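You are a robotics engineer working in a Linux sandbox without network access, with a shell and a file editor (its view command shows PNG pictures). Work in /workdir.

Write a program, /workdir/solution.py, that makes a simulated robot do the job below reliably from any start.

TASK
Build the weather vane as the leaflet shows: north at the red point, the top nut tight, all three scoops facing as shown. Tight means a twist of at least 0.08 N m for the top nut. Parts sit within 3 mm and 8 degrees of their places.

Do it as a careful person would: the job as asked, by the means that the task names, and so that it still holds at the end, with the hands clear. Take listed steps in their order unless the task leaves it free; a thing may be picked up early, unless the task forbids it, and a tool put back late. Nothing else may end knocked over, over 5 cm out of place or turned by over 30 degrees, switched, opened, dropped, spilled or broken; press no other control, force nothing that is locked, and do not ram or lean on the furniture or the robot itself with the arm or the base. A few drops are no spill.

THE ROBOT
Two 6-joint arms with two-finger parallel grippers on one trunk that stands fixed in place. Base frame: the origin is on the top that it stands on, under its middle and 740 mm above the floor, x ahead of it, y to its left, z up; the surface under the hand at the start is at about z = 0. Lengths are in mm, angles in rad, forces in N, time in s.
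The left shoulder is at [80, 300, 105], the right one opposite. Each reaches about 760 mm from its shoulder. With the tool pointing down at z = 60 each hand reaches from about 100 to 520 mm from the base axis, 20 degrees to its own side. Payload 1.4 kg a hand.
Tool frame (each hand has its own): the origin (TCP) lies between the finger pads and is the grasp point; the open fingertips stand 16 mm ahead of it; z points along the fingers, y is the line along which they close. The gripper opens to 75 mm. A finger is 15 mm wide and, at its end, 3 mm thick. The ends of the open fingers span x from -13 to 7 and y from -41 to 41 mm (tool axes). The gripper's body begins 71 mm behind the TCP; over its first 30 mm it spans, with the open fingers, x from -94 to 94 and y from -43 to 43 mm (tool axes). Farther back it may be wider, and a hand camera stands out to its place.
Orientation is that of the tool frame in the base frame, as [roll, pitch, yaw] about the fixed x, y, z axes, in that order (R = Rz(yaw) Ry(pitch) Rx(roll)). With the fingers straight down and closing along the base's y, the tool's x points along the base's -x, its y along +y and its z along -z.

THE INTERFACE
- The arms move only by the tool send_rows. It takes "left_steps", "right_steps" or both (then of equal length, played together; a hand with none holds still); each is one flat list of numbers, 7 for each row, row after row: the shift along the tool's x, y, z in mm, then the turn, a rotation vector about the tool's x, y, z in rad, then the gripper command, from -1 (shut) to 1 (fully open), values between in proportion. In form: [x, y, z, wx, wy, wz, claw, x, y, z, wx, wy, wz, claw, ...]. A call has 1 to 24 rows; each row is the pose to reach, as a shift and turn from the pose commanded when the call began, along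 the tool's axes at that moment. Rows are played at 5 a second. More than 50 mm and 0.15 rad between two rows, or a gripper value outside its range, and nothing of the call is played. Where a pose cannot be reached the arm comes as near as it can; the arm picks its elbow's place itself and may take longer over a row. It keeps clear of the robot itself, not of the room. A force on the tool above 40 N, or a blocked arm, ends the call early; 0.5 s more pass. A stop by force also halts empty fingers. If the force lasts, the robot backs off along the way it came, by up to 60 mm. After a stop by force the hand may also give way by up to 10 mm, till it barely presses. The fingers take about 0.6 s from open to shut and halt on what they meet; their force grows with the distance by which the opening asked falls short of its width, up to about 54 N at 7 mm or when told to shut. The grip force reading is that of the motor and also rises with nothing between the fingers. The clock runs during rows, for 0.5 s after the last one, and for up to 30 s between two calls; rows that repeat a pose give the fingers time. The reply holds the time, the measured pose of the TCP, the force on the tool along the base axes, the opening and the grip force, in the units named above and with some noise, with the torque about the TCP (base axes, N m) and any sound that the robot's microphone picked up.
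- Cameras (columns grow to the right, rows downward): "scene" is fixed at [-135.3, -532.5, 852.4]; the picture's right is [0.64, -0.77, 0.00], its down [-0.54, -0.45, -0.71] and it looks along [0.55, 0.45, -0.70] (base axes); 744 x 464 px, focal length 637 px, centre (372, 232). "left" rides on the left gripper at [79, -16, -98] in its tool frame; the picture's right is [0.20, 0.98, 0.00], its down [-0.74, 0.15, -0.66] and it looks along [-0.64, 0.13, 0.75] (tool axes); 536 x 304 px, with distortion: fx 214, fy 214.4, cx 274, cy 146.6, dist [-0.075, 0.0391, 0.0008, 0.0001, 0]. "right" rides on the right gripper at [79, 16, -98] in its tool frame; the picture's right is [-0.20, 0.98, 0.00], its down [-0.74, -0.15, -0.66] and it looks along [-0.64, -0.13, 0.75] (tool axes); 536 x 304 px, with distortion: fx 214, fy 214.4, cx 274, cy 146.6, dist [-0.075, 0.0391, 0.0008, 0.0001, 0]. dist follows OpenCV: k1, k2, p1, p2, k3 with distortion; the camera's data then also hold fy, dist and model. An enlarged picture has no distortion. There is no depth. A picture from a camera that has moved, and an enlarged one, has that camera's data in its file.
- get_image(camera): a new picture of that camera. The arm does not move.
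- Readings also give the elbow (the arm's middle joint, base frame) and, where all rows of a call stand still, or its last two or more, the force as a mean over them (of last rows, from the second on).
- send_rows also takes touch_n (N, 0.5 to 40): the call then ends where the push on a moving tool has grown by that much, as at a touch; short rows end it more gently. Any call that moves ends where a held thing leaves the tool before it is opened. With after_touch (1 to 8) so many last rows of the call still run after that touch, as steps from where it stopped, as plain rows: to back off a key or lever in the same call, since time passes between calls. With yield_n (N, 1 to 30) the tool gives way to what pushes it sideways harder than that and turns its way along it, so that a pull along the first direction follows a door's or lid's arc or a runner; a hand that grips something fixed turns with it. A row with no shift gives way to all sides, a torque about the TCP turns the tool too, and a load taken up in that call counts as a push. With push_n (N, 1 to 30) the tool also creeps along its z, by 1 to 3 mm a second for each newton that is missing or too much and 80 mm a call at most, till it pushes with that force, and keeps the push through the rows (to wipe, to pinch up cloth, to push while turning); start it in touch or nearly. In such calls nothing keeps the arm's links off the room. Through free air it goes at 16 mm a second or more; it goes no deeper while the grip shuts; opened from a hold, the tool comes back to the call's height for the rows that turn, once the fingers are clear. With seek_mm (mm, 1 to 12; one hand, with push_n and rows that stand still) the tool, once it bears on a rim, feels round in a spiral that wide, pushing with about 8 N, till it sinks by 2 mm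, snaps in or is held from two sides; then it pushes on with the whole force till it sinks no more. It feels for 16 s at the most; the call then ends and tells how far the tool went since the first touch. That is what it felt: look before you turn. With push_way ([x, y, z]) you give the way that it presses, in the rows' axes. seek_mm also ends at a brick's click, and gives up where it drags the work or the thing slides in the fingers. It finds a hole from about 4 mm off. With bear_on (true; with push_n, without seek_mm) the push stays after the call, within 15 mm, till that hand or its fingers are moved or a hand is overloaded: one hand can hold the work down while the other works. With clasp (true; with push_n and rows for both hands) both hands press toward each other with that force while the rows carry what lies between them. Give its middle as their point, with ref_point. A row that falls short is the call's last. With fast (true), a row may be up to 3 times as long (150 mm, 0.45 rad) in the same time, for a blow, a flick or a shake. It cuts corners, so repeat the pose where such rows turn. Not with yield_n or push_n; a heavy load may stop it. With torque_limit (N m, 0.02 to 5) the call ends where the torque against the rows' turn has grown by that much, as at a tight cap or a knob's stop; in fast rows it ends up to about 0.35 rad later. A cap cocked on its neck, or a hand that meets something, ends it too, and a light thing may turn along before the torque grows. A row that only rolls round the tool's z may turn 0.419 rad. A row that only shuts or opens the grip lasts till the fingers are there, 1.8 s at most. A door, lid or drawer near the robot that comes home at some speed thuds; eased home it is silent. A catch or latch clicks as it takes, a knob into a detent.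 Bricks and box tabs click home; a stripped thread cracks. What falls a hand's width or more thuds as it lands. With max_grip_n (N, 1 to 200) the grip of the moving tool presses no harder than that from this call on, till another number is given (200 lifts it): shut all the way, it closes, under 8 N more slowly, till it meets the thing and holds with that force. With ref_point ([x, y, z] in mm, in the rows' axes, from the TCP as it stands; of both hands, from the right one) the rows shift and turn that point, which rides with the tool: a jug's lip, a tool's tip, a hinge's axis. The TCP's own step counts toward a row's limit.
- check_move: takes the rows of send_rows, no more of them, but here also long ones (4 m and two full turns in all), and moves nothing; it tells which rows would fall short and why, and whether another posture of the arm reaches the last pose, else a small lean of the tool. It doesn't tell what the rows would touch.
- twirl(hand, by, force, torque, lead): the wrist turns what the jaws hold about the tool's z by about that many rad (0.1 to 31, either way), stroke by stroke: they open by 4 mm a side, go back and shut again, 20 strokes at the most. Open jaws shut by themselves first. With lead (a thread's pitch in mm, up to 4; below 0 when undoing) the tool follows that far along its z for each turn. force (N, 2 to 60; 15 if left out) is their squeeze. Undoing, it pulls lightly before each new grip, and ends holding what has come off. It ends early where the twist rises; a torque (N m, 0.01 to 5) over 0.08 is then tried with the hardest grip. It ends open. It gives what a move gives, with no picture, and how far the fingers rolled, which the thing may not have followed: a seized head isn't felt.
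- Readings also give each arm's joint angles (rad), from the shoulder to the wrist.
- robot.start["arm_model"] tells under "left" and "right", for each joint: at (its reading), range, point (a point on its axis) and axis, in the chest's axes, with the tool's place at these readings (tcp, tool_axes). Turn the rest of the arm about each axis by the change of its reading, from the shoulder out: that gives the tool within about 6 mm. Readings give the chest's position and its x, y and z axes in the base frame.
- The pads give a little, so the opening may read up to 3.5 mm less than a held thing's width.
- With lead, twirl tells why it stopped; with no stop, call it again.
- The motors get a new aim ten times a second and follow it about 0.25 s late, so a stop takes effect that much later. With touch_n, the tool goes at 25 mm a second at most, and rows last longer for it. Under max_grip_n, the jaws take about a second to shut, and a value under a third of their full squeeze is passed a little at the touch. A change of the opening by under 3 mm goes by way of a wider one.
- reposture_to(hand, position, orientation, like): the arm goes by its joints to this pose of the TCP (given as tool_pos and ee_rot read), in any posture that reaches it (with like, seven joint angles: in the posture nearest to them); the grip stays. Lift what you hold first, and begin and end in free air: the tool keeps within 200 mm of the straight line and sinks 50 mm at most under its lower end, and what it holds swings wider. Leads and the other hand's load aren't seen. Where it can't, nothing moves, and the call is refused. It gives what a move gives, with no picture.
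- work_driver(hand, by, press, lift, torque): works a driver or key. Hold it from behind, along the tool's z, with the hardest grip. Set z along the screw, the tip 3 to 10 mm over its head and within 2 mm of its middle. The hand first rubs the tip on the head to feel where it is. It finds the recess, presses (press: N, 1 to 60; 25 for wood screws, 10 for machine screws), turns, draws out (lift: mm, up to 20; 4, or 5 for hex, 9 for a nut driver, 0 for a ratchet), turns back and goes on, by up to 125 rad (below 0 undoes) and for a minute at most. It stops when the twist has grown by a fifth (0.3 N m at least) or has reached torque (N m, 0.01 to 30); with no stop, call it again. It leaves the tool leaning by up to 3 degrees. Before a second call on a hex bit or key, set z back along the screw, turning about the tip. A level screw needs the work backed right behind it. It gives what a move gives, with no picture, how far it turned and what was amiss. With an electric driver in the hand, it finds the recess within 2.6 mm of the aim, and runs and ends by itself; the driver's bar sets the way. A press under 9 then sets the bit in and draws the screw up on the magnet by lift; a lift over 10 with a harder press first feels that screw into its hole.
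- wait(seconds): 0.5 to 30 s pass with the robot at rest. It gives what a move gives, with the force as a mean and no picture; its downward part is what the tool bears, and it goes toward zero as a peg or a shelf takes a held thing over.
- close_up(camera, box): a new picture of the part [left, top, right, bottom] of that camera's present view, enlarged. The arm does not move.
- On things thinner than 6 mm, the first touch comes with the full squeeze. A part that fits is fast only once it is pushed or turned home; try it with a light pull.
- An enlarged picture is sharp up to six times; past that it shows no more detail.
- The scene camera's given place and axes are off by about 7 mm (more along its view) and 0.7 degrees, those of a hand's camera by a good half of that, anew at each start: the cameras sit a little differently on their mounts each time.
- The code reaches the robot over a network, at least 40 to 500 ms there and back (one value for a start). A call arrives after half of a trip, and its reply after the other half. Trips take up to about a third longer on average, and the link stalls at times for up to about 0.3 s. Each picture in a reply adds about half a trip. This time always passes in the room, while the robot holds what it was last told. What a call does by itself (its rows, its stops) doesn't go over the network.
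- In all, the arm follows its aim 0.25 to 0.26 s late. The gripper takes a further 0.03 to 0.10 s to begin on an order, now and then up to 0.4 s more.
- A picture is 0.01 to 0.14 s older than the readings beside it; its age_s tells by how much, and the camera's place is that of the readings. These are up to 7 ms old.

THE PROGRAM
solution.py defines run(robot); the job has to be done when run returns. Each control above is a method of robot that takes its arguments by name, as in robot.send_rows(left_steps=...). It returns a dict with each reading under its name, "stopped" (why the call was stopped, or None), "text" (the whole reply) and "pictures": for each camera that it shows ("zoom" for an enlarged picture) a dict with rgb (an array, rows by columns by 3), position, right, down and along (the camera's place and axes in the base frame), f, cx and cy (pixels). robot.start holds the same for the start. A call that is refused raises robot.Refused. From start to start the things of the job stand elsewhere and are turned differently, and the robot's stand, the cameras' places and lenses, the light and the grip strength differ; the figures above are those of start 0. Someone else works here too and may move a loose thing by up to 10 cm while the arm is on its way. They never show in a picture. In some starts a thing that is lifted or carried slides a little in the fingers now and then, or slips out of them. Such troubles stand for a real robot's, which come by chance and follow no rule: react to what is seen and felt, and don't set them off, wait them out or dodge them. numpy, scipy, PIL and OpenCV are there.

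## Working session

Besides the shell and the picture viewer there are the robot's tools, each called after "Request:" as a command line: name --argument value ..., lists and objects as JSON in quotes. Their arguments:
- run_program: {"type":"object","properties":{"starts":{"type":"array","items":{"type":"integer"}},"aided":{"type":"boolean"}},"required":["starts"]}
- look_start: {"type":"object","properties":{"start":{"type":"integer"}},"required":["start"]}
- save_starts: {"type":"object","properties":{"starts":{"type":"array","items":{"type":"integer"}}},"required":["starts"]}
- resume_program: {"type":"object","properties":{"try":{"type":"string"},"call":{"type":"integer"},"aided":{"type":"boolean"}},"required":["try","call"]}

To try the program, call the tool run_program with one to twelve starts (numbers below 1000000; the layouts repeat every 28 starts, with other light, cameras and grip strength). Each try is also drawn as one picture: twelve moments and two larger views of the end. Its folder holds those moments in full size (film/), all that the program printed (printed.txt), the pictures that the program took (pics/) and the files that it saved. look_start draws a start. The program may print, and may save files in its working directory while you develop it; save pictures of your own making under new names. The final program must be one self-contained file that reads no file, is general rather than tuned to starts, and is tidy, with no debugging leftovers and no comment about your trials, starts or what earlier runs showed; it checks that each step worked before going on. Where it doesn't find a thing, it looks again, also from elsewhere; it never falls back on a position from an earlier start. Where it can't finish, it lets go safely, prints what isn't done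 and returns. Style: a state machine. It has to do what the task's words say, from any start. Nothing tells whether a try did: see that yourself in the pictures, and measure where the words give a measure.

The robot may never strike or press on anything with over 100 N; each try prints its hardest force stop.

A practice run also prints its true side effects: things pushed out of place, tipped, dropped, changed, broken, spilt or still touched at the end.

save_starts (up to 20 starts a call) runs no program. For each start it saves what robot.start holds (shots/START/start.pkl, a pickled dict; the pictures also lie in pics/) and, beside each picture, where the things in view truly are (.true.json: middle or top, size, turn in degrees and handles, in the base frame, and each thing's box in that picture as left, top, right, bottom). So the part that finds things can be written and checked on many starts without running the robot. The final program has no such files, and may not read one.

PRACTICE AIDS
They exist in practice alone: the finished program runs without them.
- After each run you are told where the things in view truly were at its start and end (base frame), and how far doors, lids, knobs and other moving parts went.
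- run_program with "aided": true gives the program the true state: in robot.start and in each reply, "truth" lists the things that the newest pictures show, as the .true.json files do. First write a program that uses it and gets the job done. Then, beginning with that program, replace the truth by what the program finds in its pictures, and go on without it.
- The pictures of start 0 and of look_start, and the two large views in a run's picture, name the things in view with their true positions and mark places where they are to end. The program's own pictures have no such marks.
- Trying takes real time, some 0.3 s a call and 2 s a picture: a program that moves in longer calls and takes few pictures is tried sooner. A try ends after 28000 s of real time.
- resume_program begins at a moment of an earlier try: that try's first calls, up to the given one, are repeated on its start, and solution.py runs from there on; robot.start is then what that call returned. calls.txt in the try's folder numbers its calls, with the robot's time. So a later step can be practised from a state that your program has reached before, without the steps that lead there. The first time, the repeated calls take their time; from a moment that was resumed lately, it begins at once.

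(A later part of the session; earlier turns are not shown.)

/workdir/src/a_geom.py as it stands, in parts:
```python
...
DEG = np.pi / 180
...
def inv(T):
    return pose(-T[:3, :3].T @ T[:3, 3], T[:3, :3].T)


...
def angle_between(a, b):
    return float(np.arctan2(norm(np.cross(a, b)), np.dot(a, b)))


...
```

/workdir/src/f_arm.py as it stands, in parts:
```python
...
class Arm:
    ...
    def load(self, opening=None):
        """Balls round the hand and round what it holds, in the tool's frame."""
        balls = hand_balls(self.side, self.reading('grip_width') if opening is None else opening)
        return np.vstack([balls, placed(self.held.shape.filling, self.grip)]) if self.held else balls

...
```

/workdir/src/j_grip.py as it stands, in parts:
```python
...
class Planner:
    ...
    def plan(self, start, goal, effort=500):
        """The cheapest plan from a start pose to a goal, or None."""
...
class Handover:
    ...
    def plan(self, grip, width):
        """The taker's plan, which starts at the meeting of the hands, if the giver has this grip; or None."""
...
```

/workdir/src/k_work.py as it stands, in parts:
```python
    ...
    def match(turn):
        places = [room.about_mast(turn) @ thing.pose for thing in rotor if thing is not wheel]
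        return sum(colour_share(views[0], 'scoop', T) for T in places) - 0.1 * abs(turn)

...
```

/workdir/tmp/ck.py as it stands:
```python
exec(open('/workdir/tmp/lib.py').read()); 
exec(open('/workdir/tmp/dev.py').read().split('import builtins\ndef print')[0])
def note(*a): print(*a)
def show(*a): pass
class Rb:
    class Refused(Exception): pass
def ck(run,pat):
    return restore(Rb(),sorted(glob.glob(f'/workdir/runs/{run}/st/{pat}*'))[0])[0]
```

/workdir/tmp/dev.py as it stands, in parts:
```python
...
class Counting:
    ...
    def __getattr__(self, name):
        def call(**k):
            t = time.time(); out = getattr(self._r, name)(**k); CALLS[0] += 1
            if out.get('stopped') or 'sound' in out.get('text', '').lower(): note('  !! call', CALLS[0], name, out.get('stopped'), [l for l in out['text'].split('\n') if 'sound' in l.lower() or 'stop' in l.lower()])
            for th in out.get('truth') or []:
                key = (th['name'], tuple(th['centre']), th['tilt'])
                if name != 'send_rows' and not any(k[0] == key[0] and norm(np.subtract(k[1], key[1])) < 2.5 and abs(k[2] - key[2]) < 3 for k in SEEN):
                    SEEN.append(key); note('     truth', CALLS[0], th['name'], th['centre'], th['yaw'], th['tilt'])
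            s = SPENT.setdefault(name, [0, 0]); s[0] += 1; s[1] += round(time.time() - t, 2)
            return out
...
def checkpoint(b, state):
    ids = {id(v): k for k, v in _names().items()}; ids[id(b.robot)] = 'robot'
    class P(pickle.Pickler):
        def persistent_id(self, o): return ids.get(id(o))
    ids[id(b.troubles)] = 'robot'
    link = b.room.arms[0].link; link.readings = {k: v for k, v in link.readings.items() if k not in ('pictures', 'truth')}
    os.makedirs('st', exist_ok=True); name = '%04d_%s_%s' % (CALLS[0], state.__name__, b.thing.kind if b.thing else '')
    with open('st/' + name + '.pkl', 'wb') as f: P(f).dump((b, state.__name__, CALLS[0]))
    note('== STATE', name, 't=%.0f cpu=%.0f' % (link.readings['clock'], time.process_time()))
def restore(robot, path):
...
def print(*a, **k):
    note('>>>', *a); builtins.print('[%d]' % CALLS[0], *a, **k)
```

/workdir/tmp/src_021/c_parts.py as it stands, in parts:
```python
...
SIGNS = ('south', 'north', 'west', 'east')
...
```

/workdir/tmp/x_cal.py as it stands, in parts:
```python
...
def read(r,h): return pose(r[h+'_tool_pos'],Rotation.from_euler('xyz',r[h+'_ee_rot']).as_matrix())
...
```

Request:
run_program --starts '[58,63,73,74,96,109,84,92]' --aided true

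```text
start 58: the program ran to its end; ended at 1383 s after 611 calls; force stops 0; side effects: none; picture: runs/023_start58/film.png
truly, at the start (base frame, mm): north sign middle [415.0, 250.0, 38.0], turned -90.0 degrees; east sign middle [415.0, 390.0, 38.0], turned -90.0 degrees; south sign middle [415.0, 180.0, 38.0], turned -90.0 degrees; west sign middle [415.0, 320.0, 38.0], turned -90.0 degrees; mast sleeve middle [459.0, 376.0, 44.0], turned 87.0 degrees; wind arrow middle [323.0, 329.0, 34.0], turned 132.0 degrees; three-armed wheel middle [246.0, -285.0, 21.0], turned -143.0 degrees; wind scoop middle [506.0, -281.0, 29.0], turned 143.0 degrees; wind scoop middle [446.0, -286.0, 20.0], turned 154.0 degrees; wind scoop middle [444.0, -418.0, 19.0], turned 125.0 degrees; top nut middle [398.0, -26.0, 22.0], turned -43.0 degrees; weather vane leaflet middle [612.0, 243.0, 133.0], turned -92.0 degrees; tennis ball middle [315.0, 524.0, 33.0], turned 78.0 degrees; grey play board middle [310.0, 0.0, 16.0], turned -90.0 degrees; compass base middle [270.0, 0.0, 90.0], turned -90.0 degrees
truly, at the end (base frame, mm): north sign middle [331.0, 0.0, 51.0], turned -90.0 degrees; east sign middle [269.0, -61.0, 51.0], turned -180.0 degrees; south sign middle [208.0, 1.0, 51.0], turned -91.0 degrees; west sign middle [270.0, 63.0, 51.0], turned 179.0 degrees; mast sleeve middle [270.0, 1.0, 60.0], turned 21.0 degrees; wind arrow middle [270.0, 2.0, 115.0], turned 85.0 degrees; three-armed wheel middle [270.0, 16.0, 148.0], turned 88.0 degrees; wind scoop middle [276.0, 67.0, 171.0], turned 89.0 degrees; wind scoop middle [210.0, -28.0, 171.0], turned -150.0 degrees; wind scoop middle [325.0, -36.0, 171.0], turned -31.0 degrees; top nut middle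 [269.0, 0.0, 170.0], turned -46.0 degrees; tennis ball middle [315.0, 524.0, 33.0], turned 78.0 degrees; weather vane leaflet middle [612.0, 243.0, 133.0], turned -92.0 degrees
[107] Setback: the south does not go in.
[503] Setback: the scoop had to be laid down again.
[574] Setback: the scoop is not seen in the hand.
[611] The weather vane is built.

start 63: the program ran to its end; ended at 2475 s after 1187 calls; force stops 0; side effects: none; picture: runs/023_start63/film.png
truly, at the start (base frame, mm): north sign middle [415.0, 400.0, 38.0], turned -90.0 degrees; east sign middle [415.0, 540.0, 38.0], turned -90.0 degrees; south sign middle [415.0, 330.0, 38.0], turned -90.0 degrees; west sign middle [415.0, 470.0, 38.0], turned -90.0 degrees; mast sleeve middle [321.0, 313.0, 44.0], turned 110.0 degrees; wind arrow middle [229.0, 430.0, 34.0], turned 61.0 degrees; three-armed wheel middle [484.0, -7.0, 21.0], turned -106.0 degrees; wind scoop middle [271.0, -51.0, 19.0], turned 8.0 degrees; wind scoop middle [438.0, -139.0, 25.0], turned 131.0 degrees; wind scoop middle [500.0, -156.0, 29.0], turned -88.0 degrees; top nut middle [150.0, -113.0, 22.0], turned -46.0 degrees; tennis ball middle [301.0, 674.0, 33.0], turned 110.0 degrees; compass base middle [270.0, 150.0, 90.0], turned -90.0 degrees; grey play board middle [310.0, 150.0, 16.0], turned -90.0 degrees; weather vane leaflet middle [608.0, 371.0, 133.0], turned -88.0 degrees
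truly, at the end (base frame, mm): north sign middle [332.0, 150.0, 51.0], turned 91.0 degrees; east sign middle [270.0, 88.0, 51.0], turned -180.0 degrees; south sign middle [208.0, 150.0, 51.0], turned 89.0 degrees; west sign middle [270.0, 212.0, 51.0], turned 180.0 degrees; mast sleeve middle [270.0, 150.0, 60.0], turned 4.0 degrees; wind arrow middle [270.0, 149.0, 115.0], turned -86.0 degrees; three-armed wheel middle [276.0, 163.0, 148.0], turned 65.0 degrees; wind scoop middle [277.0, -60.0, 19.0], turned 36.0 degrees; wind scoop middle [306.0, 94.0, 171.0], turned -55.0 degrees; wind scoop middle [301.0, 208.0, 171.0], turned 65.0 degrees; top nut middle [270.0, 150.0, 170.0], turned -7.0 degrees; weather vane leaflet middle [608.0, 371.0, 133.0], turned -88.0 degrees; tennis ball middle [301.0, 674.0, 33.0], turned 110.0 degrees; compass base middle [270.0, 150.0, 90.0], turned -90.0 degrees; grey play board middle [310.0, 150.0, 16.0], turned -90.0 degrees
[473] Setback: the scoop does not sit right.
[608] Setback: the scoop does not go in.
[623] Setback: the scoop does not go in.
[641] Setback: the scoop does not go in.
[658] Setback: the scoop does not go in.
[678] Setback: the scoop does not go in.
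[693] Setback: the scoop does not go in.
[703] Setback: the scoop had to be laid down again.
[764] Setback: the scoop is not found.
[809] Setback: the scoop is not found.
[877] Setback: the scoop is not found.
[936] Setback: the scoop is not found.
[999] Setback: the scoop is not found.
[1059] Setback: the scoop is not found.
[1095] Setback: the scoop does not go in.
[1113] Setback: the scoop does not go in.
[1129] Setback: the scoop does not go in.
[1146] Setback: the scoop does not go in.
[1162] Setback: the scoop does not go in.
[1179] Setback: the scoop does not go in.
[1187] Not done: scoop, scoop.

start 73: the program ran to its end; ended at 1347 s after 627 calls; force stops 0; side effects: none; picture: runs/023_start73/film.png
truly, at the start (base frame, mm): north sign middle [415.0, 400.0, 38.0], turned -90.0 degrees; east sign middle [415.0, 540.0, 38.0], turned -90.0 degrees; south sign middle [415.0, 330.0, 38.0], turned -90.0 degrees; west sign middle [415.0, 470.0, 38.0], turned -90.0 degrees; mast sleeve middle [250.0, -15.0, 44.0], turned 32.0 degrees; wind arrow middle [147.0, 364.0, 34.0], turned -94.0 degrees; three-armed wheel middle [245.0, -214.0, 21.0], turned -29.0 degrees; wind scoop middle [472.0, 27.0, 19.0], turned -151.0 degrees; wind scoop middle [468.0, -44.0, 19.0], turned -65.0 degrees; wind scoop middle [457.0, -160.0, 19.0], turned 144.0 degrees; top nut middle [163.0, 19.0, 22.0], turned -43.0 degrees; tennis ball middle [293.0, 668.0, 33.0], turned 100.0 degrees; compass base middle [270.0, 150.0, 90.0], turned -90.0 degrees; grey play board middle [310.0, 150.0, 16.0], turned -90.0 degrees; weather vane leaflet middle [601.0, 349.0, 133.0], turned -90.0 degrees
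truly, at the end (base frame, mm): north sign middle [332.0, 149.0, 51.0], turned 90.0 degrees; east sign middle [270.0, 88.0, 51.0], turned 178.0 degrees; south sign middle [208.0, 150.0, 51.0], turned 89.0 degrees; west sign middle [271.0, 211.0, 51.0], turned 178.0 degrees; mast sleeve middle [270.0, 149.0, 60.0], turned 51.0 degrees; wind arrow middle [269.0, 150.0, 115.0], turned 169.0 degrees; three-armed wheel middle [283.0, 156.0, 148.0], turned 27.0 degrees; wind scoop middle [262.0, 84.0, 171.0], turned -93.0 degrees; wind scoop middle [330.0, 176.0, 171.0], turned 26.0 degrees; wind scoop middle [216.0, 188.0, 171.0], turned 147.0 degrees; top nut middle [270.0, 150.0, 170.0], turned -11.0 degrees; weather vane leaflet middle [601.0, 349.0, 133.0], turned -90.0 degrees; compass base middle [270.0, 150.0, 90.0], turned -91.0 degrees; grey play board middle [310.0, 150.0, 16.0], turned -90.0 degrees
[136] Setback: the north does not go in.
[534] Setback: the scoop had to be laid down again.
[627] The weather vane is built.

start 74: the program ran to its end; ended at 1296 s after 593 calls; force stops 0; side effects: none; picture: runs/023_start74/film.png
truly, at the start (base frame, mm): north sign middle [465.0, 400.0, 38.0], turned -90.0 degrees; east sign middle [465.0, 540.0, 38.0], turned -90.0 degrees; south sign middle [465.0, 330.0, 38.0], turned -90.0 degrees; west sign middle [465.0, 470.0, 38.0], turned -90.0 degrees; mast sleeve middle [523.0, 384.0, 44.0], turned -124.0 degrees; wind arrow middle [355.0, 517.0, 34.0], turned -118.0 degrees; three-armed wheel middle [265.0, -207.0, 21.0], turned -134.0 degrees; wind scoop middle [538.0, -36.0, 17.0], turned -134.0 degrees; wind scoop middle [411.0, -112.0, 19.0], turned -35.0 degrees; wind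 scoop middle [412.0, -299.0, 17.0], turned 170.0 degrees; top nut middle [303.0, -43.0, 22.0], turned 175.0 degrees; tennis ball middle [339.0, 668.0, 33.0], turned 98.0 degrees; compass base middle [320.0, 150.0, 90.0], turned -90.0 degrees; grey play board middle [360.0, 150.0, 16.0], turned -90.0 degrees
truly, at the end (base frame, mm): north sign middle [382.0, 150.0, 51.0], turned 91.0 degrees; east sign middle [320.0, 88.0, 51.0], turned 179.0 degrees; south sign middle [258.0, 150.0, 51.0], turned 90.0 degrees; west sign middle [320.0, 212.0, 51.0], turned -180.0 degrees; mast sleeve middle [320.0, 150.0, 60.0], turned -152.0 degrees; wind arrow middle [319.0, 150.0, 115.0], turned -170.0 degrees; three-armed wheel middle [311.0, 138.0, 148.0], turned -124.0 degrees; wind scoop middle [385.0, 143.0, 171.0], turned -4.0 degrees; wind scoop middle [281.0, 97.0, 171.0], turned -124.0 degrees; wind scoop middle [293.0, 211.0, 171.0], turned 116.0 degrees; top nut middle [320.0, 150.0, 170.0], turned -153.0 degrees; tennis ball middle [339.0, 668.0, 33.0], turned 98.0 degrees; compass base middle [320.0, 150.0, 90.0], turned -90.0 degrees; weather vane leaflet middle [655.0, 409.0, 133.0], turned -92.0 degrees; grey play board middle [360.0, 150.0, 16.0], turned -90.0 degrees
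[141] Setback: the north does not go in.
[152] Setback: the north does not go in.
[593] The weather vane is built.

start 96: the program crashed; ended at 445 s after 221 calls; force stops 0; side effects: none; picture: runs/023_start96/film.png
truly, at the start (base frame, mm): north sign middle [465.0, 250.0, 38.0], turned -90.0 degrees; east sign middle [465.0, 390.0, 38.0], turned -90.0 degrees; south sign middle [465.0, 180.0, 38.0], turned -90.0 degrees; west sign middle [465.0, 320.0, 38.0], turned -90.0 degrees; mast sleeve middle [515.0, 266.0, 44.0], turned 13.0 degrees; wind arrow middle [329.0, 371.0, 34.0], turned -179.0 degrees; three-armed wheel middle [299.0, -335.0, 21.0], turned 46.0 degrees; wind scoop middle [565.0, -68.0, 9.0], turned 76.0 degrees; wind scoop middle [556.0, -260.0, 29.0], turned 140.0 degrees; wind scoop middle [488.0, -340.0, 25.0], turned 75.0 degrees; tennis ball middle [366.0, 521.0, 33.0], turned 94.0 degrees; weather vane leaflet middle [651.0, 190.0, 133.0], turned -91.0 degrees; grey play board middle [360.0, 0.0, 16.0], turned -90.0 degrees; compass base middle [320.0, 0.0, 90.0], turned -90.0 degrees
truly, at the end (base frame, mm): north sign middle [382.0, 0.0, 51.0], turned -90.0 degrees; east sign middle [320.0, -62.0, 51.0], turned -180.0 degrees; south sign middle [258.0, 0.0, 51.0], turned -90.0 degrees; west sign middle [320.0, 62.0, 51.0], turned 180.0 degrees; mast sleeve middle [319.0, 0.0, 61.0], turned -39.0 degrees; wind arrow middle [329.0, 371.0, 34.0], turned -179.0 degrees; three-armed wheel middle [299.0, -335.0, 21.0], turned 46.0 degrees; wind scoop middle [565.0, -72.0, 8.0], turned 75.0 degrees; wind scoop middle [556.0, -260.0, 29.0], turned 140.0 degrees; tennis ball middle [366.0, 521.0,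 33.0], turned 94.0 degrees; compass base middle [320.0, 0.0, 90.0], turned -90.0 degrees; grey play board middle [360.0, 0.0, 16.0], turned -90.0 degrees; weather vane leaflet middle [651.0, 190.0, 133.0], turned -91.0 degrees; yellow t-shirt middle [237.0, 410.0, -354.0], its own corners (two of the hem, then the upper outer ends) [[168.0, 409.0, -385.0], [226.0, 413.0, -385.0], [265.0, 314.0, -385.0], [177.0, 489.0, -380.0]], the middle of its top edge [344.0, 395.0, -384.0], 21% lying open
Traceback (most recent call last):
  File "solution.py", line 2960, in run
    return _inner_run(robot)
  File "solution.py", line 2940, in run
    builder.run(builder.calibrate)
    ~~~~~~~~~~~^^^^^^^^^^^^^^^^^^^
  File "solution.py", line 2564, in run
    state = state()
  File "solution.py", line 2656, in take
    line_up(room, thing, plan)
    ~~~~~~~^^^^^^^^^^^^^^^^^^^
  File "solution.py", line 2231, in line_up
    approach(room, plan.arm, thing.pose @ plan.grip, plan.width + plan.spare)
    ~~~~~~~~^^^^^^^^^^^^^^^^^^^^^^^^^^^^^^^^^^^^^^^^^^^^^^^^^^^^^^^^^^^^^^^^^
  File "solution.py", line 2225, in approach
    room.travel(arm, q[0], opening, q[1:])
    ~~~~~~~~~~~^^^^^^^^^^^^^^^^^^^^^^^^^^^
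  File "solution.py", line 1191, in travel
    arm.follow(route, 30 if arm.held else 45, 2 * (opening == arm.opening))
    ~~~~~~~~~~^^^^^^^^^^^^^^^^^^^^^^^^^^^^^^^^^^^^^^^^^^^^^^^^^^^^^^^^^^^^^
  File "solution.py", line 883, in follow
    stopped = self.play(self.rows(route, pace), rest)
  File "solution.py", line 855, in play
    reply = self.link.robot.send_rows(**self.steps(chunk), **options)
  File "solution.py", line 2873, in call
    key = (th['name'], tuple(th['centre']), th['tilt'])
                                            ~~^^^^^^^^
KeyError: 'tilt'

start 109: the program ran to its end; ended at 1473 s after 621 calls; force stops 0; side effects: none; picture: runs/023_start109/film.png
truly, at the start (base frame, mm): north sign middle [465.0, 350.0, 38.0], turned -90.0 degrees; east sign middle [465.0, 490.0, 38.0], turned -90.0 degrees; south sign middle [465.0, 280.0, 38.0], turned -90.0 degrees; west sign middle [465.0, 420.0, 38.0], turned -90.0 degrees; mast sleeve middle [393.0, 551.0, 44.0], turned 82.0 degrees; wind arrow middle [165.0, 109.0, 23.0], turned 52.0 degrees; three-armed wheel middle [284.0, -251.0, 21.0], turned -164.0 degrees; wind scoop middle [343.0, -58.0, 19.0], turned -46.0 degrees; wind scoop middle [430.0, -120.0, 19.0], turned -168.0 degrees; wind scoop middle [437.0, -321.0, 19.0], turned -104.0 degrees; top nut middle [235.0, -26.0, 22.0], turned 144.0 degrees; tennis ball middle [360.0, 624.0, 33.0], turned 87.0 degrees; grey play board middle [360.0, 100.0, 16.0], turned -90.0 degrees; compass base middle [320.0, 100.0, 90.0], turned -90.0 degrees
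truly, at the end (base frame, mm): north sign middle [382.0, 100.0, 51.0], turned 91.0 degrees; east sign middle [320.0, 38.0, 51.0], turned -180.0 degrees; south sign middle [258.0, 100.0, 51.0], turned -90.0 degrees; west sign middle [320.0, 162.0, 51.0], turned -180.0 degrees; mast sleeve middle [320.0, 100.0, 60.0], turned -42.0 degrees; wind arrow middle [321.0, 100.0, 115.0], turned 20.0 degrees; three-armed wheel middle [324.0, 85.0, 148.0], turned -74.0 degrees; wind scoop middle [368.0, 145.0, 171.0], turned 48.0 degrees; wind scoop middle [256.0, 118.0, 171.0], turned 166.0 degrees; wind scoop middle [334.0, 35.0, 171.0], turned -74.0 degrees; top nut middle [320.0, 100.0, 170.0], turned 130.0 degrees; compass base middle [320.0, 100.0, 90.0], turned -90.0 degrees; weather vane leaflet middle [664.0, 312.0, 133.0], turned -91.0 degrees; grey play board middle [360.0, 100.0, 16.0], turned -90.0 degrees
[140] Setback: the north does not go in.
[154] Setback: the north does not go in.
[509] Setback: the scoop does not go in.
[621] The weather vane is built.

start 84: the program ran to its end; ended at 2376 s after 967 calls; force stops 0; side effects: none; picture: runs/023_start84/film.png
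truly, at the start (base frame, mm): north sign middle [465.0, 250.0, 38.0], turned -90.0 degrees; east sign middle [465.0, 390.0, 38.0], turned -90.0 degrees; south sign middle [465.0, 180.0, 38.0], turned -90.0 degrees; west sign middle [465.0, 320.0, 38.0], turned -90.0 degrees; mast sleeve middle [369.0, 196.0, 44.0], turned -12.0 degrees; wind arrow middle [186.0, 103.0, 34.0], turned 103.0 degrees; three-armed wheel middle [553.0, -355.0, 18.0], turned 7.0 degrees; wind scoop middle [317.0, -227.0, 19.0], turned 78.0 degrees; wind scoop middle [361.0, -262.0, 19.0], turned 117.0 degrees; wind scoop middle [402.0, -390.0, 19.0], turned 91.0 degrees; top nut middle [210.0, -149.0, 22.0], turned -34.0 degrees; tennis ball middle [357.0, 515.0, 33.0], turned 96.0 degrees; weather vane leaflet middle [661.0, 218.0, 133.0], turned -88.0 degrees; grey play board middle [360.0, 0.0, 16.0], turned -90.0 degrees; compass base middle [320.0, 0.0, 90.0], turned -90.0 degrees
truly, at the end (base frame, mm): north sign middle [380.0, 5.0, 51.0], turned -88.0 degrees; east sign middle [320.0, -58.0, 51.0], turned -178.0 degrees; south sign middle [257.0, 2.0, 51.0], turned -88.0 degrees; west sign middle [317.0, 65.0, 51.0], turned -178.0 degrees; mast sleeve middle [319.0, 4.0, 60.0], turned -24.0 degrees; wind arrow middle [319.0, 4.0, 115.0], turned 93.0 degrees; three-armed wheel middle [310.0, 16.0, 147.0], turned 125.0 degrees; wind scoop middle [644.0, -30.0, 10.0], turned 135.0 degrees; wind scoop middle [332.0, -200.0, 19.0], turned 119.0 degrees; wind scoop middle [282.0, 60.0, 168.0], turned 125.0 degrees; top nut middle [318.0, 4.0, 170.0], turned -24.0 degrees; tennis ball middle [357.0, 515.0, 33.0], turned 96.0 degrees; weather vane leaflet middle [661.0, 218.0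, 133.0], turned -88.0 degrees
[420] Setback: the scoop is not where it was.
[461] Setback: the scoop does not sit right.
[491] Setback: the scoop does not go in.
[500] Setback: the scoop had to be laid down again.
[528] Setback: the scoop does not go in.
[534] Setback: the right arm was held up (stopped in row 24 (right hand): the held thing left the tool; the commanded pose is now the measured one).
[536] Setback: the scoop has slipped out.
[610] Setback: the scoop does not go in.
[628] Setback: the scoop does not go in.
[643] Setback: the scoop does not go in.
[660] Setback: the scoop does not go in.
[675] Setback: the scoop does not go in.
[691] Setback: the scoop does not go in.
[699] Setback: the scoop had to be laid down again.
[718] Setback: no grip is found for the scoop.
[775] Setback: the right arm was held up (it touches something).
[841] Setback: the scoop is not found.
[870] Setback: no grip is found for the scoop.
[874] Setback: no grip is found for the scoop.
[887] Setback: the scoop is not found.
[891] Setback: no grip is found for the scoop.
[904] Setback: no grip is found for the scoop.
[908] Setback: no grip is found for the scoop.
[922] Setback: no grip is found for the scoop.
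[926] Setback: no grip is found for the scoop.
[943] Setback: the right arm was held up (it touches something).
[947] Setback: the right arm was held up (it touches something).
[951] Setback: the right arm was held up (it touches something).
[955] Setback: the right arm was held up (it touches something).
[959] Setback: the right arm was held up (it touches something).
[967] Not done: scoop, scoop, scoop.

start 92: the program ran to its end; ended at 1221 s after 589 calls; force stops 0; side effects: none; picture: runs/023_start92/film.png
truly, at the start (base frame, mm): north sign middle [465.0, 200.0, 38.0], turned -90.0 degrees; east sign middle [465.0, 340.0, 38.0], turned -90.0 degrees; south sign middle [465.0, 130.0, 38.0], turned -90.0 degrees; west sign middle [465.0, 270.0, 38.0], turned -90.0 degrees; mast sleeve middle [141.0, -111.0, 9.0], turned 91.0 degrees; wind arrow middle [291.0, 65.0, 34.0], turned 9.0 degrees; three-armed wheel middle [287.0, -423.0, 21.0], turned -162.0 degrees; wind scoop middle [341.0, -255.0, 19.0], turned 150.0 degrees; wind scoop middle [491.0, -305.0, 25.0], turned 110.0 degrees; wind scoop middle [520.0, -488.0, 19.0], turned -48.0 degrees; top nut middle [212.0, -232.0, 22.0], turned -43.0 degrees; tennis ball middle [354.0, 463.0, 33.0], turned 95.0 degrees; weather vane leaflet middle [662.0, 101.0, 133.0], turned -88.0 degrees; grey play board middle [360.0, -50.0, 16.0], turned -90.0 degrees; compass base middle [320.0, -50.0, 90.0], turned -90.0 degrees
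truly, at the end (base frame, mm): north sign middle [382.0, -50.0, 51.0], turned -90.0 degrees; east sign middle [320.0, -112.0, 51.0], turned 179.0 degrees; south sign middle [258.0, -50.0, 51.0], turned -90.0 degrees; west sign middle [320.0, 12.0, 51.0], turned 180.0 degrees; mast sleeve middle [320.0, -50.0, 60.0], turned -10.0 degrees; wind arrow middle [320.0, -50.0, 115.0], turned -26.0 degrees; three-armed wheel middle [307.0, -42.0, 148.0], turned 147.0 degrees; wind scoop middle [380.0, -23.0, 171.0], turned 27.0 degrees; wind scoop middle [314.0, -116.0, 171.0], turned -93.0 degrees; wind scoop middle [266.0, -12.0, 171.0], turned 147.0 degrees; top nut middle [320.0, -50.0, 170.0], turned -3.0 degrees; tennis ball middle [354.0, 463.0, 33.0], turned 95.0 degrees
[457] Setback: the scoop does not go in.
[589] The weather vane is built.
```

```bash
cd /workdir; sed -i "s/for th in out.get('truth') or \[\]:/for th in [t for t in out.get('truth') or [] if 'tilt' in t and 'centre' in t]:/" tmp/dev.py; cat > tmp/lg.py <<'EOF'
# python3 tmp/lg.py RUN first last  : compact log between calls
import sys,re
L=open(f'/workdir/runs/{sys.argv[1]}/log.txt').read().split('== STATE ')
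a,b=int(sys.argv[2]),int(sys.argv[3])
for blk in L[1:]:
    if a<=int(blk[:4])<=b:
        for i,l in enumerate(blk.split('\n')):
            if not l.strip() or l.startswith('stroke'): continue
            l=re.sub(r'\s+',' ',l).strip(); l=re.sub(r'(\d\.\d)\d',r'\1',l) if 'guide' in l or 'shut' in l else re.sub(r'(?<=[\[ ])(-?\d+\.\d)\d(?=[ \]].*\]|\])',r'\1',l) if False else l
            l=re.sub(r'lag \[.*?\] F','F',l).replace('wind ','').replace('.0,',',').replace('.0]',']').replace('[ ','[').replace(' ]',']')
            l=re.sub(r' cpu=\d+','',l)
            m=re.match(r'(\d+ [a-z ]+ [\d.]+) \[(.*)\]',l)
            if m: l=m.group(1)+' ['+' '.join('%.1f'%float(x) for x in m.group(2).split())+']'
            print(('\n= ' if i==0 else '| ')+l,end=' ')
EOF
python3 tmp/lg.py 023_start63 415 625
```

```text
= 0430_check_nut t=860 | truth 431 top nut [270, 150, 170] -7.0 0 | 128 anchor 0.00 [0.0 0.0 0.0 0.0 0.0 0.0] | 129 check nut 0.59 [0.2 -0.7 0.0 -0.1 -0.4 -1.5] 
= 0431_choose_nut t=860 | 130 wheel 0.70 [-0.2 0.2 -0.3 0.0 -0.1 -0.0] 
= 0434_locate_scoop t=865 | 131 lead scoop 0.57 [9.4 -3.0 9.9 -0.4 0.4 1.6] 
= 0436_prepare_scoop t=870 | plan scoop right cost 1.2 lean 33 turn 0.0 plan 
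= 0436_take_scoop t=870 | 132 look scoop 0.56 [0.2 0.8 0.7 0.3 0.4 -0.1] | [445 t884] shut F [-0.4 -0.2 -0] w 38.0 26.4 
= 0446_carry_scoop t=886 | truth 447 scoop [491, -160, 48] -88.0 9 | 133 held scoop 0.51 [-8.8 -1.2 1.8 -4.5 -7.9 1.0] 
= 0448_fit_scoop t=892 | truth 451 scoop [265, 84, 204] -90.0 1 | 134 wheel 0.47 [-1.5 -0.7 0.7 0.1 0.2 0.2] | 135 wheel 0.47 [-1.5 -0.7 0.7 0.1 0.2 0.2] | 136 anchor 0.70 [-1.8 -1.5 0.1 0.1 -0.0 -0.2] | 137 anchor 0.71 [-0.7 -0.3 -0.4 -0.0 0.0 0.0] | 138 held scoop 0.54 [-0.8 0.2 1.3 0.5 -0.5 1.0] | 139 held scoop 0.54 [-0.8 0.2 1.3 0.5 -0.5 1.0] | truth 454 scoop [264, 83, 194] -91.0 1 | 140 wheel 0.48 [-0.6 -0.8 0.1 -0.1 0.1 -0.2] | 141 wheel 0.48 [-0.6 -0.8 0.1 -0.1 0.1 -0.2] | 142 anchor 0.70 [-1.7 -1.6 -0.1 0.1 -0.0 -0.1] | 143 anchor 0.73 [-0.1 -0.7 -0.5 -0.0 0.0 0.1] | 144 held scoop 0.50 [-0.7 0.3 0.0 0.1 -0.2 -0.6] | 145 held scoop 0.50 [-0.7 0.3 0.0 0.1 -0.2 -0.6] | [456 t904] guide [18. 0.] h=21.9 F [1.2 1.6 1.6] w 38.0 26.8 [-10.4 3.0 21.8 -8.8 -17.6 -0.2] | [457 t905] guide [18. 0.] h=18.6 F [0.2 1.2 1.6] w 38.0 27.0 [-10.0 3.6 18.5 -8.9 -17.6 -0.3] | [458 t910] guide [8. -3.] h=5.2 F [0.2 1.1 2.8] w 38.0 26.7 [-4.0 -0.5 5.1 -0.7 0.3 0] | [459 t913] guide [0 -3] h=2.7 F [0.4 1.5 5.3] w 38.0 26.3 [-2.6 -1.4 2.6 -0.2 0.2 -0.1] | [460 t918] guide [0 -3] h=-0.5 F [1.6 2.5 4.5] w 38.0 27.1 [-0.7 -0.6 -0.4 -0.3 -0.2 -0.2] | [461 t920] guide [0 -5] h=-1.2 F [-0.5 -0.1 4.1] w 38.0 26.5 [-0.1 -1.1 -1.1 -0.4 -0.2 -0.2] | [462 t921] guide [0. -0.] h=-0.4 F [-0.1 -0.9 -0.9] w 38.0 26.8 [-0.4 -0.2 -0.4 -0.2 -0.2 -0.3] 
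= 0464_check_scoop t=924 | truth 465 three-armed wheel [270, 135, 148] -91.0 3 | truth 465 scoop [267, 83, 168] -91.0 3 | 146 wheel 0.61 [-1.5 -1.1 0.4 2.1 -0.1 -0.8] | 147 anchor 0.49 [-1.2 -1.4 1.1 0.0 -0.0 -0.0] | 148 check scoop 0.53 [-0.2 -0.6 -3.1 0.4 -0.3 0.8] | 149 wheel 0.61 [-0.6 -0.6 0.7 1.3 -0.3 -0.3] | 150 anchor 0.50 [-1.2 -0.8 0.9 0.1 -0.0 -0.1] | 151 check scoop 0.48 [1.4 -1.7 -2.5 0.3 -0.2 1.2] | 152 wheel 0.50 [-0.7 -0.9 -0.8 1.2 0.8 0.5] | 153 anchor 0.44 [-0.9 -0.8 -0.6 0.0 -0.0 -0.0] | 154 check scoop 0.68 [-0.3 -1.3 -3.8 0.7 -0.7 1.2] | 155 wheel 0.46 [0.4 -2.5 0.5 1.2 0.2 -2.0] | 156 anchor 0.43 [-0.3 0.3 0.5 0.0 -0.1 0.0] | 157 check scoop 0.09 [-0.1 0.3 5.6 0.3 0.4 -0.5] | 158 wheel 0.51 [-0.7 -0.6 0.3 1.3 -0.8 1.8] | 159 anchor 0.45 [-0.8 -0.8 1.2 0.0 -0.0 0.0] | 160 check scoop 0.58 [-0.2 -0.8 -2.7 0.6 -0.2 1.6] | >>> Setback: the scoop does not sit right. 
= 0473_recover_scoop t=934 
= 0473_choose_scoop t=934 | 161 wheel 0.69 [-0.4 0.3 0.3 0.4 -0.0 -0.1] 
= 0475_locate_scoop t=938 | 162 lead scoop 0.49 [7.7 3.8 9.7 -117.7 -39.9 -79.6] 
= 0477_prepare_scoop t=942 | plan scoop right cost 4.5 lean 111 turn 0.0 plan_relay 
= 0477_take_scoop t=942 | 163 look scoop 0.62 [0.3 0.1 0.4 0.2 0.2 0.3] | [486 t959] shut F [-1. -0.3 -0.1] w 38.6 26.9 
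= 0487_carry_scoop t=961 | truth 488 scoop [437, -140, 45] 134.0 109 | 164 held scoop 0.60 [-0.5 -0.1 0.7 -1.4 -0.2 -0.4] 
= 0488_put_down_scoop t=961 | [491 t970] guide [0 -1] h=-2.1 F [-0.3 0.5 0.8] w 38.6 26.5 [0.1 -2.8 2.7 -0.7 -0.2 -0.4] | [492 t971] guide [0. -0.] h=-0.8 F [0.2 -0.4 -0.3] w 38.6 26.4 [-0.3 -1.5 2.3 -0.6 -0.1 -0.3] 
= 0494_locate_scoop t=974 | truth 497 scoop [281, -184, 19] 179.0 75 | 165 lead scoop 0.61 [-1.1 5.5 12.4 -57.4 -59.8 -77.6] 
= 0497_prepare_scoop t=977 | plan scoop right cost 0.4 lean 76 turn 0.0 plan 
= 0497_take_scoop t=977 | 166 look scoop 0.59 [-0.1 -1.6 0.8 -0.4 0.2 0.6] | [506 t992] shut F [0.4 0.3 0.3] w 38.3 26.5 
= 0507_carry_scoop t=994 | truth 508 scoop [280, -184, 39] 179.0 75 | 167 held scoop 0.48 [0.5 0.4 -1.1 -0.1 0.9 -1.0] 
= 0509_fit_scoop t=1001 | truth 511 scoop [216, 186, 204] 148.0 1 | 168 wheel 0.43 [-0.7 -0.1 0.5 2.1 0.4 1.1] | 169 wheel 0.43 [-0.7 -0.1 0.5 2.1 0.4 1.1] | 170 anchor 0.40 [-0.6 -1.3 0.5 0.0 -0.1 -0.1] | 171 anchor 0.36 [-0.3 -0.3 0.2 0.1 0.1 -0.1] | 172 held scoop 0.43 [-0.7 -0.4 -0.8 0.3 -0.4 0.2] | 173 held scoop 0.43 [-0.7 -0.4 -0.8 0.3 -0.4 0.2] | truth 514 scoop [213, 187, 198] 149.0 0 | 174 wheel 0.41 [0.4 -0.6 0.3 1.8 0.3 0.9] | 175 wheel 0.41 [0.4 -0.6 0.3 1.8 0.3 0.9] | 176 anchor 0.37 [0.1 -0.3 1.2 0.1 0.1 0.0] | 177 anchor 0.29 [0.4 -1.0 0.7 0.0 0.1 -0.0] | 178 held scoop 0.39 [-1.5 -2.2 -1.1 0.6 -0.2 2.5] | 179 held scoop 0.39 [-1.5 -2.2 -1.1 0.6 -0.2 2.5] | [516 t1016] guide [18. 0.] h=21.7 F [-0.3 0.2 1.5] w 38.3 26.3 [-3.6 -9.3 17.3 19.5 -1.3 0.3] | [517 t1017] guide [18. 0.] h=18.6 F [-0.2 0.4 1.5] w 38.3 26.3 [-1.8 -9.6 14.3 19.4 -1.2 0] | [518 t1022] guide [8. -3.] h=-1.9 F [0.3 -1.1 0.5] w 38.3 26.2 [-1.4 -2.6 -1.7 -1.3 0.3 0.4] | [519 t1024] guide [0 -3] h=-4.2 F [0.0 0.9 3.1]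 w 38.3 25.7 [-0.8 -1.7 -4.0 -1.1 0.2 0.3] | [520 t1026] guide [0 -5] h=-6.0 F [0.1 -0.5 3.2] w 38.3 26.4 [-1.1 -1.8 -5.9 -1.3 -0.0 0.4] | [521 t1027] guide [0. -0.] h=-1.6 F [0.5 -1.6 0.4] w 38.3 26.1 [0.2 -0.7 -1.5 -0.4 -0.1 -0.1] 
= 0523_check_scoop t=1030 | truth 524 scoop [216, 187, 171] 148.0 0 | truth 524 scoop [266, 84, 171] -92.0 0 | 180 wheel 0.58 [-1.1 -1.3 -0.4 0.3 -0.1 -2.8] | 181 anchor 0.63 [-1.2 -1.3 -0.3 0.1 -0.1 -0.0] | 182 check scoop 0.44 [-0.2 -0.3 0.5 2.0 -0.3 -1.5] 
= 0524_choose_scoop t=1030 | 183 wheel 0.56 [0.7 -0.2 0.1 0.1 0.1 -0.0] 
= 0527_locate_scoop t=1036 | 184 lead scoop 0.60 [1.4 -8.0 12.8 61.9 -57.2 83.3] 
= 0529_prepare_scoop t=1040 | plan scoop right cost 1.2 lean 47 turn -90.0 plan 
= 0529_turn_scoop t=1040 | truth 538 three-armed wheel [254, 149, 148] -179.0 0 | truth 538 scoop [304, 206, 171] 62.0 0 | truth 538 scoop [203, 151, 171] -178.0 0 | 185 wheel 0.57 [-2.5 1.3 0.5 -0.1 -0.2 2.9] 
= 0538_prepare_scoop t=1069 | plan scoop right cost 0.4 lean 47 turn 0.0 plan 
= 0538_take_scoop t=1069 | refused 
= 0540_prepare_scoop t=1071 | plan scoop right cost 2.1 lean 90 turn 0.0 plan 
= 0540_take_scoop t=1071 | refused 
= 0542_prepare_scoop t=1074 | plan scoop left cost 3.2 lean 90 turn 90.0 plan 
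= 0542_turn_scoop t=1074 | truth 550 three-armed wheel [261, 139, 148] -128.0 0 | truth 550 scoop [248, 213, 171] 113.0 0 | truth 550 scoop [227, 101, 171] -128.0 0 | 186 wheel 0.54 [-2.8 1.2 0.0 -0.1 -0.2 5.7] 
= 0550_prepare_scoop t=1097 | plan scoop right cost 2.6 lean 41 turn 0.0 plan 
= 0550_take_scoop t=1097 | 187 look scoop 0.57 [-1.3 1.2 1.8 -0.7 0.1 -0.3] | [561 t1117] shut F [0.9 -0.0 0.2] w 38.0 27.1 
= 0562_carry_scoop t=1119 | truth 563 scoop [273, -50, 41] 6.0 77 | 188 held scoop 0.51 [-1.2 2.2 -0.6 12.2 2.3 -0.9] 
= 0563_hand_over_scoop t=1119 | truth 566 scoop [410, -86, 240] -161.0 54 | 189 held scoop 0.55 [0.1 0.1 -0.0 -0.2 -0.2 -0.1] | 190 look scoop 0.51 [-4.0 -1.0 -0.1 -0.3 2.4 1.8] | [575 t1141] shut F [0.9 -0.0 1] w 38.3 27.2 
= 0578_carry_scoop t=1147 | 191 held scoop 0.43 [1.1 -2.9 0.1 -1.8 -1.1 4.8] 
= 0579_hand_over_scoop t=1147 | truth 581 scoop [341, -114, 133] -124.0 54 | 192 held scoop 0.47 [0.6 -0.7 0.2 0.5 1.0 1.9] | 193 look scoop 0.45 [-2.5 4.8 -0.7 2.5 2.1 0.8] | [590 t1164] shut F [-0.2 -0.1 0.6] w 38.0 26.4 
= 0593_carry_scoop t=1172 | 194 held scoop 0.58 [-2.3 4.0 -1.9 2.5 1.8 2.5] 
= 0595_fit_scoop t=1178 | truth 598 three-armed wheel [259, 140, 148] -137.0 3 | truth 598 scoop [227, 100, 204] -128.0 1 | truth 598 scoop [256, 214, 173] 104.0 3 | truth 598 scoop [219, 107, 168] -137.0 3 | 195 wheel 0.31 [-0.6 0.4 -0.4 0.2 -0.2 -7.6] | 196 wheel 0.31 [-0.6 0.4 -0.4 0.2 -0.2 -7.6] | 197 anchor 0.25 [0.4 0.8 -0.3 -0.0 0.0 0.0] | 198 anchor 0.17 [-1.1 -2.2 -1.1 -0.0 -0.0 0.0] | 199 held scoop 0.33 [1.6 0.8 0.9 -2.3 -0.1 -0.9] | 200 held scoop 0.33 [1.6 0.8 0.9 -2.3 -0.1 -0.9] | truth 601 scoop [224, 101, 191] -127.0 2 | truth 601 scoop [265, 216, 170] 96.0 3 | truth 601 scoop [213, 115, 170] -144.0 5 | 201 wheel 0.20 [0.1 0.8 -0.5 0.0 -0.1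 -5.0] | 202 wheel 0.20 [0.1 0.8 -0.5 0.0 -0.1 -5.0] | 203 anchor 0.28 [0.3 0.9 -0.5 -0.0 0.0 0.0] | 204 anchor 0.16 [0.4 -0.6 -0.3 0.0 -0.0 0.0] | 205 held scoop 0.35 [0.2 -0.5 -0.6 -0.5 -1.6 -0.7] | 206 held scoop 0.35 [0.2 -0.5 -0.6 -0.5 -1.6 -0.7] | [603 t1192] guide [18. 0.] h=21.1 F [0.7 1.0 0.9] w 38.0 26.4 [-1.3 -0.0 21.1 -0.2 -0.7 -0.2] | [604 t1193] guide [18. 0.] h=19.1 F [0.1 0.6 1.3] w 38.0 26.4 [-0.9 -0.0 19.1 -0.1 -0.7 -0.3] | [605 t1199] guide [8. -3.] h=-5.6 F [-0.2 -0.3 0.7] w 38.0 26.5 [-0.9 -6.4 -5.4 -3.4 0.3 -0.6] | [606 t1201] guide [0 -3] h=-13.1 F [-0.1 -0.2 0.5] w 38.0 27.1 [-0.9 -6.5 -12.9 -3.4 0.3 -0.6] | [607 t1202] guide [0 -5] h=-23.9 F [0.2 0.8 0.7] w 38.0 26.4 [-0.6 -10.8 -23.6 -5.3 0.4 -0.9] | [608 t1204] guide [0. -0.] h=-3.8 F [-0.5 0.6 0.7] w 38.0 26.0 [0.2 -1.0 -3.7 -0.6 -0.0 -0.3] | >>> Setback: the scoop does not go in. 
= 0608_recover_scoop t=1204 
= 0609_carry_scoop t=1206 | truth 610 scoop [224, 99, 188] -127.0 3 | 207 held scoop 0.52 [-1.9 -0.4 -0.3 2.9 1.9 1.4] 
= 0612_fit_scoop t=1210 | 208 wheel 0.15 [-0.5 -0.5 -0.1 0.2 -0.4 1.5] | 209 wheel 0.15 [-0.5 -0.5 -0.1 0.2 -0.4 1.5] | 210 anchor 0.26 [-1.7 -1.1 0.3 0.0 -0.0 -0.0] | 211 anchor 0.12 [-1.4 0.5 -0.3 -0.0 0.0 0.0] | 212 held scoop 0.39 [-0.5 -0.5 1.4 0.2 -0.0 -0.6] | 213 held scoop 0.39 [-0.5 -0.5 1.4 0.2 -0.0 -0.6] | truth 617 scoop [227, 100, 195] -128.0 1 | 214 wheel 0.17 [-0.5 -0.2 -0.0 0.0 -0.0 3.3] | 215 wheel 0.17 [-0.5 -0.2 -0.0 0.0 -0.0 3.3] | 216 anchor 0.26 [-1.6 -1.3 0.2 0.0 -0.0 -0.0] | 217 anchor 0.14 [-0.6 -0.3 -0.3 0.0 0.0 -0.0] | 218 held scoop 0.36 [-0.5 -0.3 0.4 -0.0 0.1 -0.2] | 219 held scoop 0.36 [-0.5 -0.3 0.4 -0.0 0.1 -0.2] | [619 t1225] guide [18. 0.] h=19.0 F [2.4 2.3 2.2] w 38.0 26.3 [-10.0 2.5 18.8 -4.3 -19.5 -0.5] | [620 t1230] guide [8. -3.]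 h=-5.1 F [0.3 0.7 0.5] w 38.0 27.0 [-3.6 -7.9 -4.9 -3.6 0.2 -0.2] | [621 t1232] guide [0 -3] h=-12.9 F [0.3 0.7 0.9] w 38.0 26.9 [-2.3 -6.9 -12.7 -3.6 0.2 -0.5] | [622 t1234] guide [0 -5] h=-20.8 F [0.3 1.0 1.3] w 38.0 26.5 [-1.0 -11.5 -20.5 -5.3 0.3 -0.7] | [623 t1235] guide [0. -0.] h=-3.3 F [-0.4 -1.3 -1.9] w 38.0 26.5 [-1.9 -2.6 -3.2 -1.3 0.2 -0.1] | >>> Setback: the scoop does not go in. 
= 0623_recover_scoop t=1235 | truth 626 three-armed wheel [257, 142, 148] -151.0 0 | truth 626 scoop [274, 215, 171] 89.0 0 | truth 626 scoop [211, 120, 171] -153.0 0 | base shift 0.48 [-0.21 1.63 0. 0. 0. 0.12] 
```

```bash
cd /workdir; cat > tmp/q.py <<'EOF'
exec(open('/workdir/tmp/ck.py').read())
import re,sys
np.set_printoptions(precision=1,suppress=True,linewidth=170)
for run in sorted(glob.glob('runs/'+sys.argv[1]+'_*')):
    L=open(run+'/log.txt').read().split('== STATE ')
    for blk in L:
        m=re.match(r'(\d+)_fit_(\w+)',blk)
        if not m or m.group(2) not in SIGNS: continue
        b=ck(run[5:],m.group(1)+'_fit'); kind=m.group(2); S=b.plan.seat; a=b.plan.arm
        held=re.findall(r'^(\d+) held \w+ ([\d.]+)',blk,re.M); anc=re.findall(r'anchor ([\d.]+)',blk)
        g=re.findall(r'guide \[(.*?)\] h=([-\d.]+).*\[(.*?)\]',blk); G=[np.array(x[2].split(),float) for x in g]
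        k=max(i for i,x in enumerate(g) if x[0].split()[0].startswith('15.6'))
        R=S[:3,:3].T
        name,keep,items,before=pickle.load(open(f'{run}/dbg/{held[-1][0]}.pkl','rb'))
        tr=re.findall(r'truth \d+ %s sign \[(.*?)\]'%kind,blk)
        W=b.room.base.pose; 
        print(run[-3:],m.group(1),kind[0]+a.name[0].upper(),'lean%3.0f'%(angle_between((inv(a.grip))[:3,2],-Z)/DEG),'sc',held[-1][1],'n',k+1,'hover',R@G[k][:3],R@G[k][3:],'->',R@G[k+1][:3],'FAIL' if 'Setback' in blk else '')
EOF
python3 tmp/q.py 023
```

```text
109 0100 sL lean 11 sc 0.51 n 2 hover [ 1.2  2.8 16.6] [ 4.7 -6.7 -0.2] -> [-1.5  1.5  0.8] 
109 0131 nL lean 11 sc 0.39 n 2 hover [ 2.   1.7 16.6] [ 4.8 -6.8 -0.1] -> [ 1.  -0.2 10.9] FAIL
109 0143 nL lean 10 sc 0.41 n 4 hover [ 1.9 -2.7 15.2] [-4.8 -6.9 -0.1] -> [ 1.4 -2.  10.5] FAIL
109 0159 nL lean 10 sc 0.46 n 3 hover [-2.   2.5 16.7] [ 5.   6.6 -0.2] -> [ 2.8 -2.3  1.6] 
109 0196 wL lean 20 sc 0.42 n 1 hover [ 1.5  2.  15.7] [ 4.7 -6.8  0.1] -> [ 0.1 -0.9  2.9] 
109 0226 eL lean 10 sc 0.37 n 1 hover [-2.4 -2.3 16.4] [-5.1  6.7 -0.2] -> [0.1 0.3 0.6] 
t58 0097 sL lean 11 sc 0.41 n 3 hover [ 1.5  2.  16.1] [ 4.9 -6.9  0. ] -> [-0.6 -0.7 11.3] FAIL
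t58 0110 sL lean 13 sc 0.47 n 1 hover [ 1.4 -1.8 14.4] [-4.7 -6.4 -0.2] -> [1.6 0.7 2.1] 
t58 0140 nL lean 11 sc 0.49 n 1 hover [-1.5 -2.  16.2] [-4.7  6.7  0.3] -> [1.6 0.9 0.2] 
t58 0170 wL lean 10 sc 0.53 n 1 hover [ 1.4  2.4 14.7] [ 4.9 -6.5  0.1] -> [-0.9 -1.2  1.8] 
t58 0199 eL lean 12 sc 0.43 n 1 hover [-2.5  2.5 15.9] [ 4.9  6.9 -0. ] -> [-0.1 -0.3  0.1] 
t63 0072 sL lean 10 sc 0.45 n 2 hover [-1.  -2.4 15.2] [-5.   6.6  0.2] -> [-1.1  0.4  4.5] 
t63 0104 nL lean  9 sc 0.51 n 1 hover [ 2.4  1.7 15.8] [ 4.6 -6.6  0.3] -> [-1.   0.5  1.1] 
t63 0135 wL lean 11 sc 0.42 n 1 hover [-1.3 -1.5 16.2] [-4.7  6.9 -0.1] -> [-0.3  0.9  3.7] 
t63 0164 eL lean  9 sc 0.39 n 2 hover [ 1.8  2.6 16. ] [ 5.  -6.6 -0.2] -> [ 0.2 -0.7  1.5] 
t73 0095 sL lean 10 sc 0.36 n 3 hover [ 1.5  1.7 16. ] [ 4.9 -6.7 -0. ] -> [-0.2  0.9  3.4] 
t73 0128 nL lean  2 sc 0.40 n 1 hover [ 2.2  2.6 15.9] [ 5.  -6.7 -0.2] -> [-0.   0.6 11.7] FAIL
t73 0139 nL lean 11 sc 0.45 n 1 hover [ 2.2 -2.1 16.2] [-4.5 -6.8 -0.1] -> [ 0.2 -1.9  0.9] 
t73 0169 wL lean  9 sc 0.50 n 1 hover [-2.1 -2.1 15.3] [-4.7  6.7 -0.1] -> [0.6 0.6 2.8] 
t73 0199 eL lean 34 sc 0.46 n 1 hover [ 1.9  2.9 15.2] [ 5.1 -6.9  0.1] -> [-0.2  0.5  1.8] 
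t74 0102 sL lean 10 sc 0.45 n 3 hover [ 0.9 -1.8 15.7] [-5.  -6.7 -0. ] -> [-2.   1.8  2.5] 
t74 0133 nL lean 12 sc 0.51 n 1 hover [ 2.   2.1 16.6] [ 5.  -6.7 -0.1] -> [ 1.1 -0.2 11.4] FAIL
t74 0144 nL lean 11 sc 0.48 n 1 hover [ 2.2 -2.4 16.7] [-4.6 -6.9 -0.1] -> [-2.9  0.  11.9] FAIL
t74 0157 nL lean 11 sc 0.49 n 1 hover [-1.5  2.4 15.6] [ 4.6  6.6 -0.2] -> [ 2.9 -1.   1.1] 
t74 0190 wL lean 21 sc 0.45 n 1 hover [ 1.8  1.7 16.4] [ 4.9 -6.7  0.1] -> [ 0.4 -0.9  2.5] 
t74 0221 eL lean 31 sc 0.38 n 1 hover [-1.6 -2.9 15.4] [-5.1  6.8  0.1] -> [-0.4 -0.4  1. ] 
t84 0072 sL lean 22 sc 0.43 n 2 hover [ 1.5 -2.2 14.1] [-4.8 -6.7 -0.1] -> [0.9 2.5 1.1] 
t84 0102 nL lean 11 sc 0.45 n 1 hover [-2.3 -2.  16.1] [-4.7  6.7 -0.2] -> [-0.4  2.8 -0.5] 
t84 0131 wL lean  9 sc 0.38 n 4 hover [-0.5 -1.8 14.9] [-4.9  6.5 -0.1] -> [0.1 0.8 2.8] 
t84 0165 eL lean 21 sc 0.38 n 2 hover [ 1.3 -2.2 17.4] [-4.8 -6.6 -0.1] -> [-0.6  0.7 -0.5] 
t92 0079 sL lean 12 sc 0.33 n 2 hover [-1.  -1.9 16.9] [-4.7  6.7 -0.1] -> [ 1.7  0.7 -0.9] 
t92 0109 nL lean 22 sc 0.45 n 1 hover [-2.1 -2.5 16.7] [-5.   6.6 -0. ] -> [-1.4  1.1  0.7] 
t92 0139 wL lean  9 sc 0.46 n 1 hover [ 1.6  2.1 14.2] [ 4.9 -6.5  0. ] -> [-0.5 -0.9  0.2] 
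t92 0169 eL lean 21 sc 0.37 n 2 hover [ 1.3 -2.9 15.7] [-4.8 -6.6 -0.1] -> [-1.   1.7  0.8] 
t96 0074 sL lean 12 sc 0.53 n 1 hover [-0.9 -2.2 15.9] [-5.   6.7 -0.4] -> [1.2 0.2 2.7] 
t96 0103 nL lean 11 sc 0.56 n 1 hover [-2.4 -1.9 15.3] [-5.   6.7  0.1] -> [-1.5  0.   0.5] 
t96 0132 wL lean 10 sc 0.56 n 2 hover [-1.3 -2.  14.1] [-4.9  6.6 -0. ] -> [0.5 1.2 3.1] 
t96 0162 eL lean  9 sc 0.47 n 1 hover [ 2.2 -1.7 15.7] [-4.8 -6.9 -0.1] -> [-0.  -0.1  0. ] 
```

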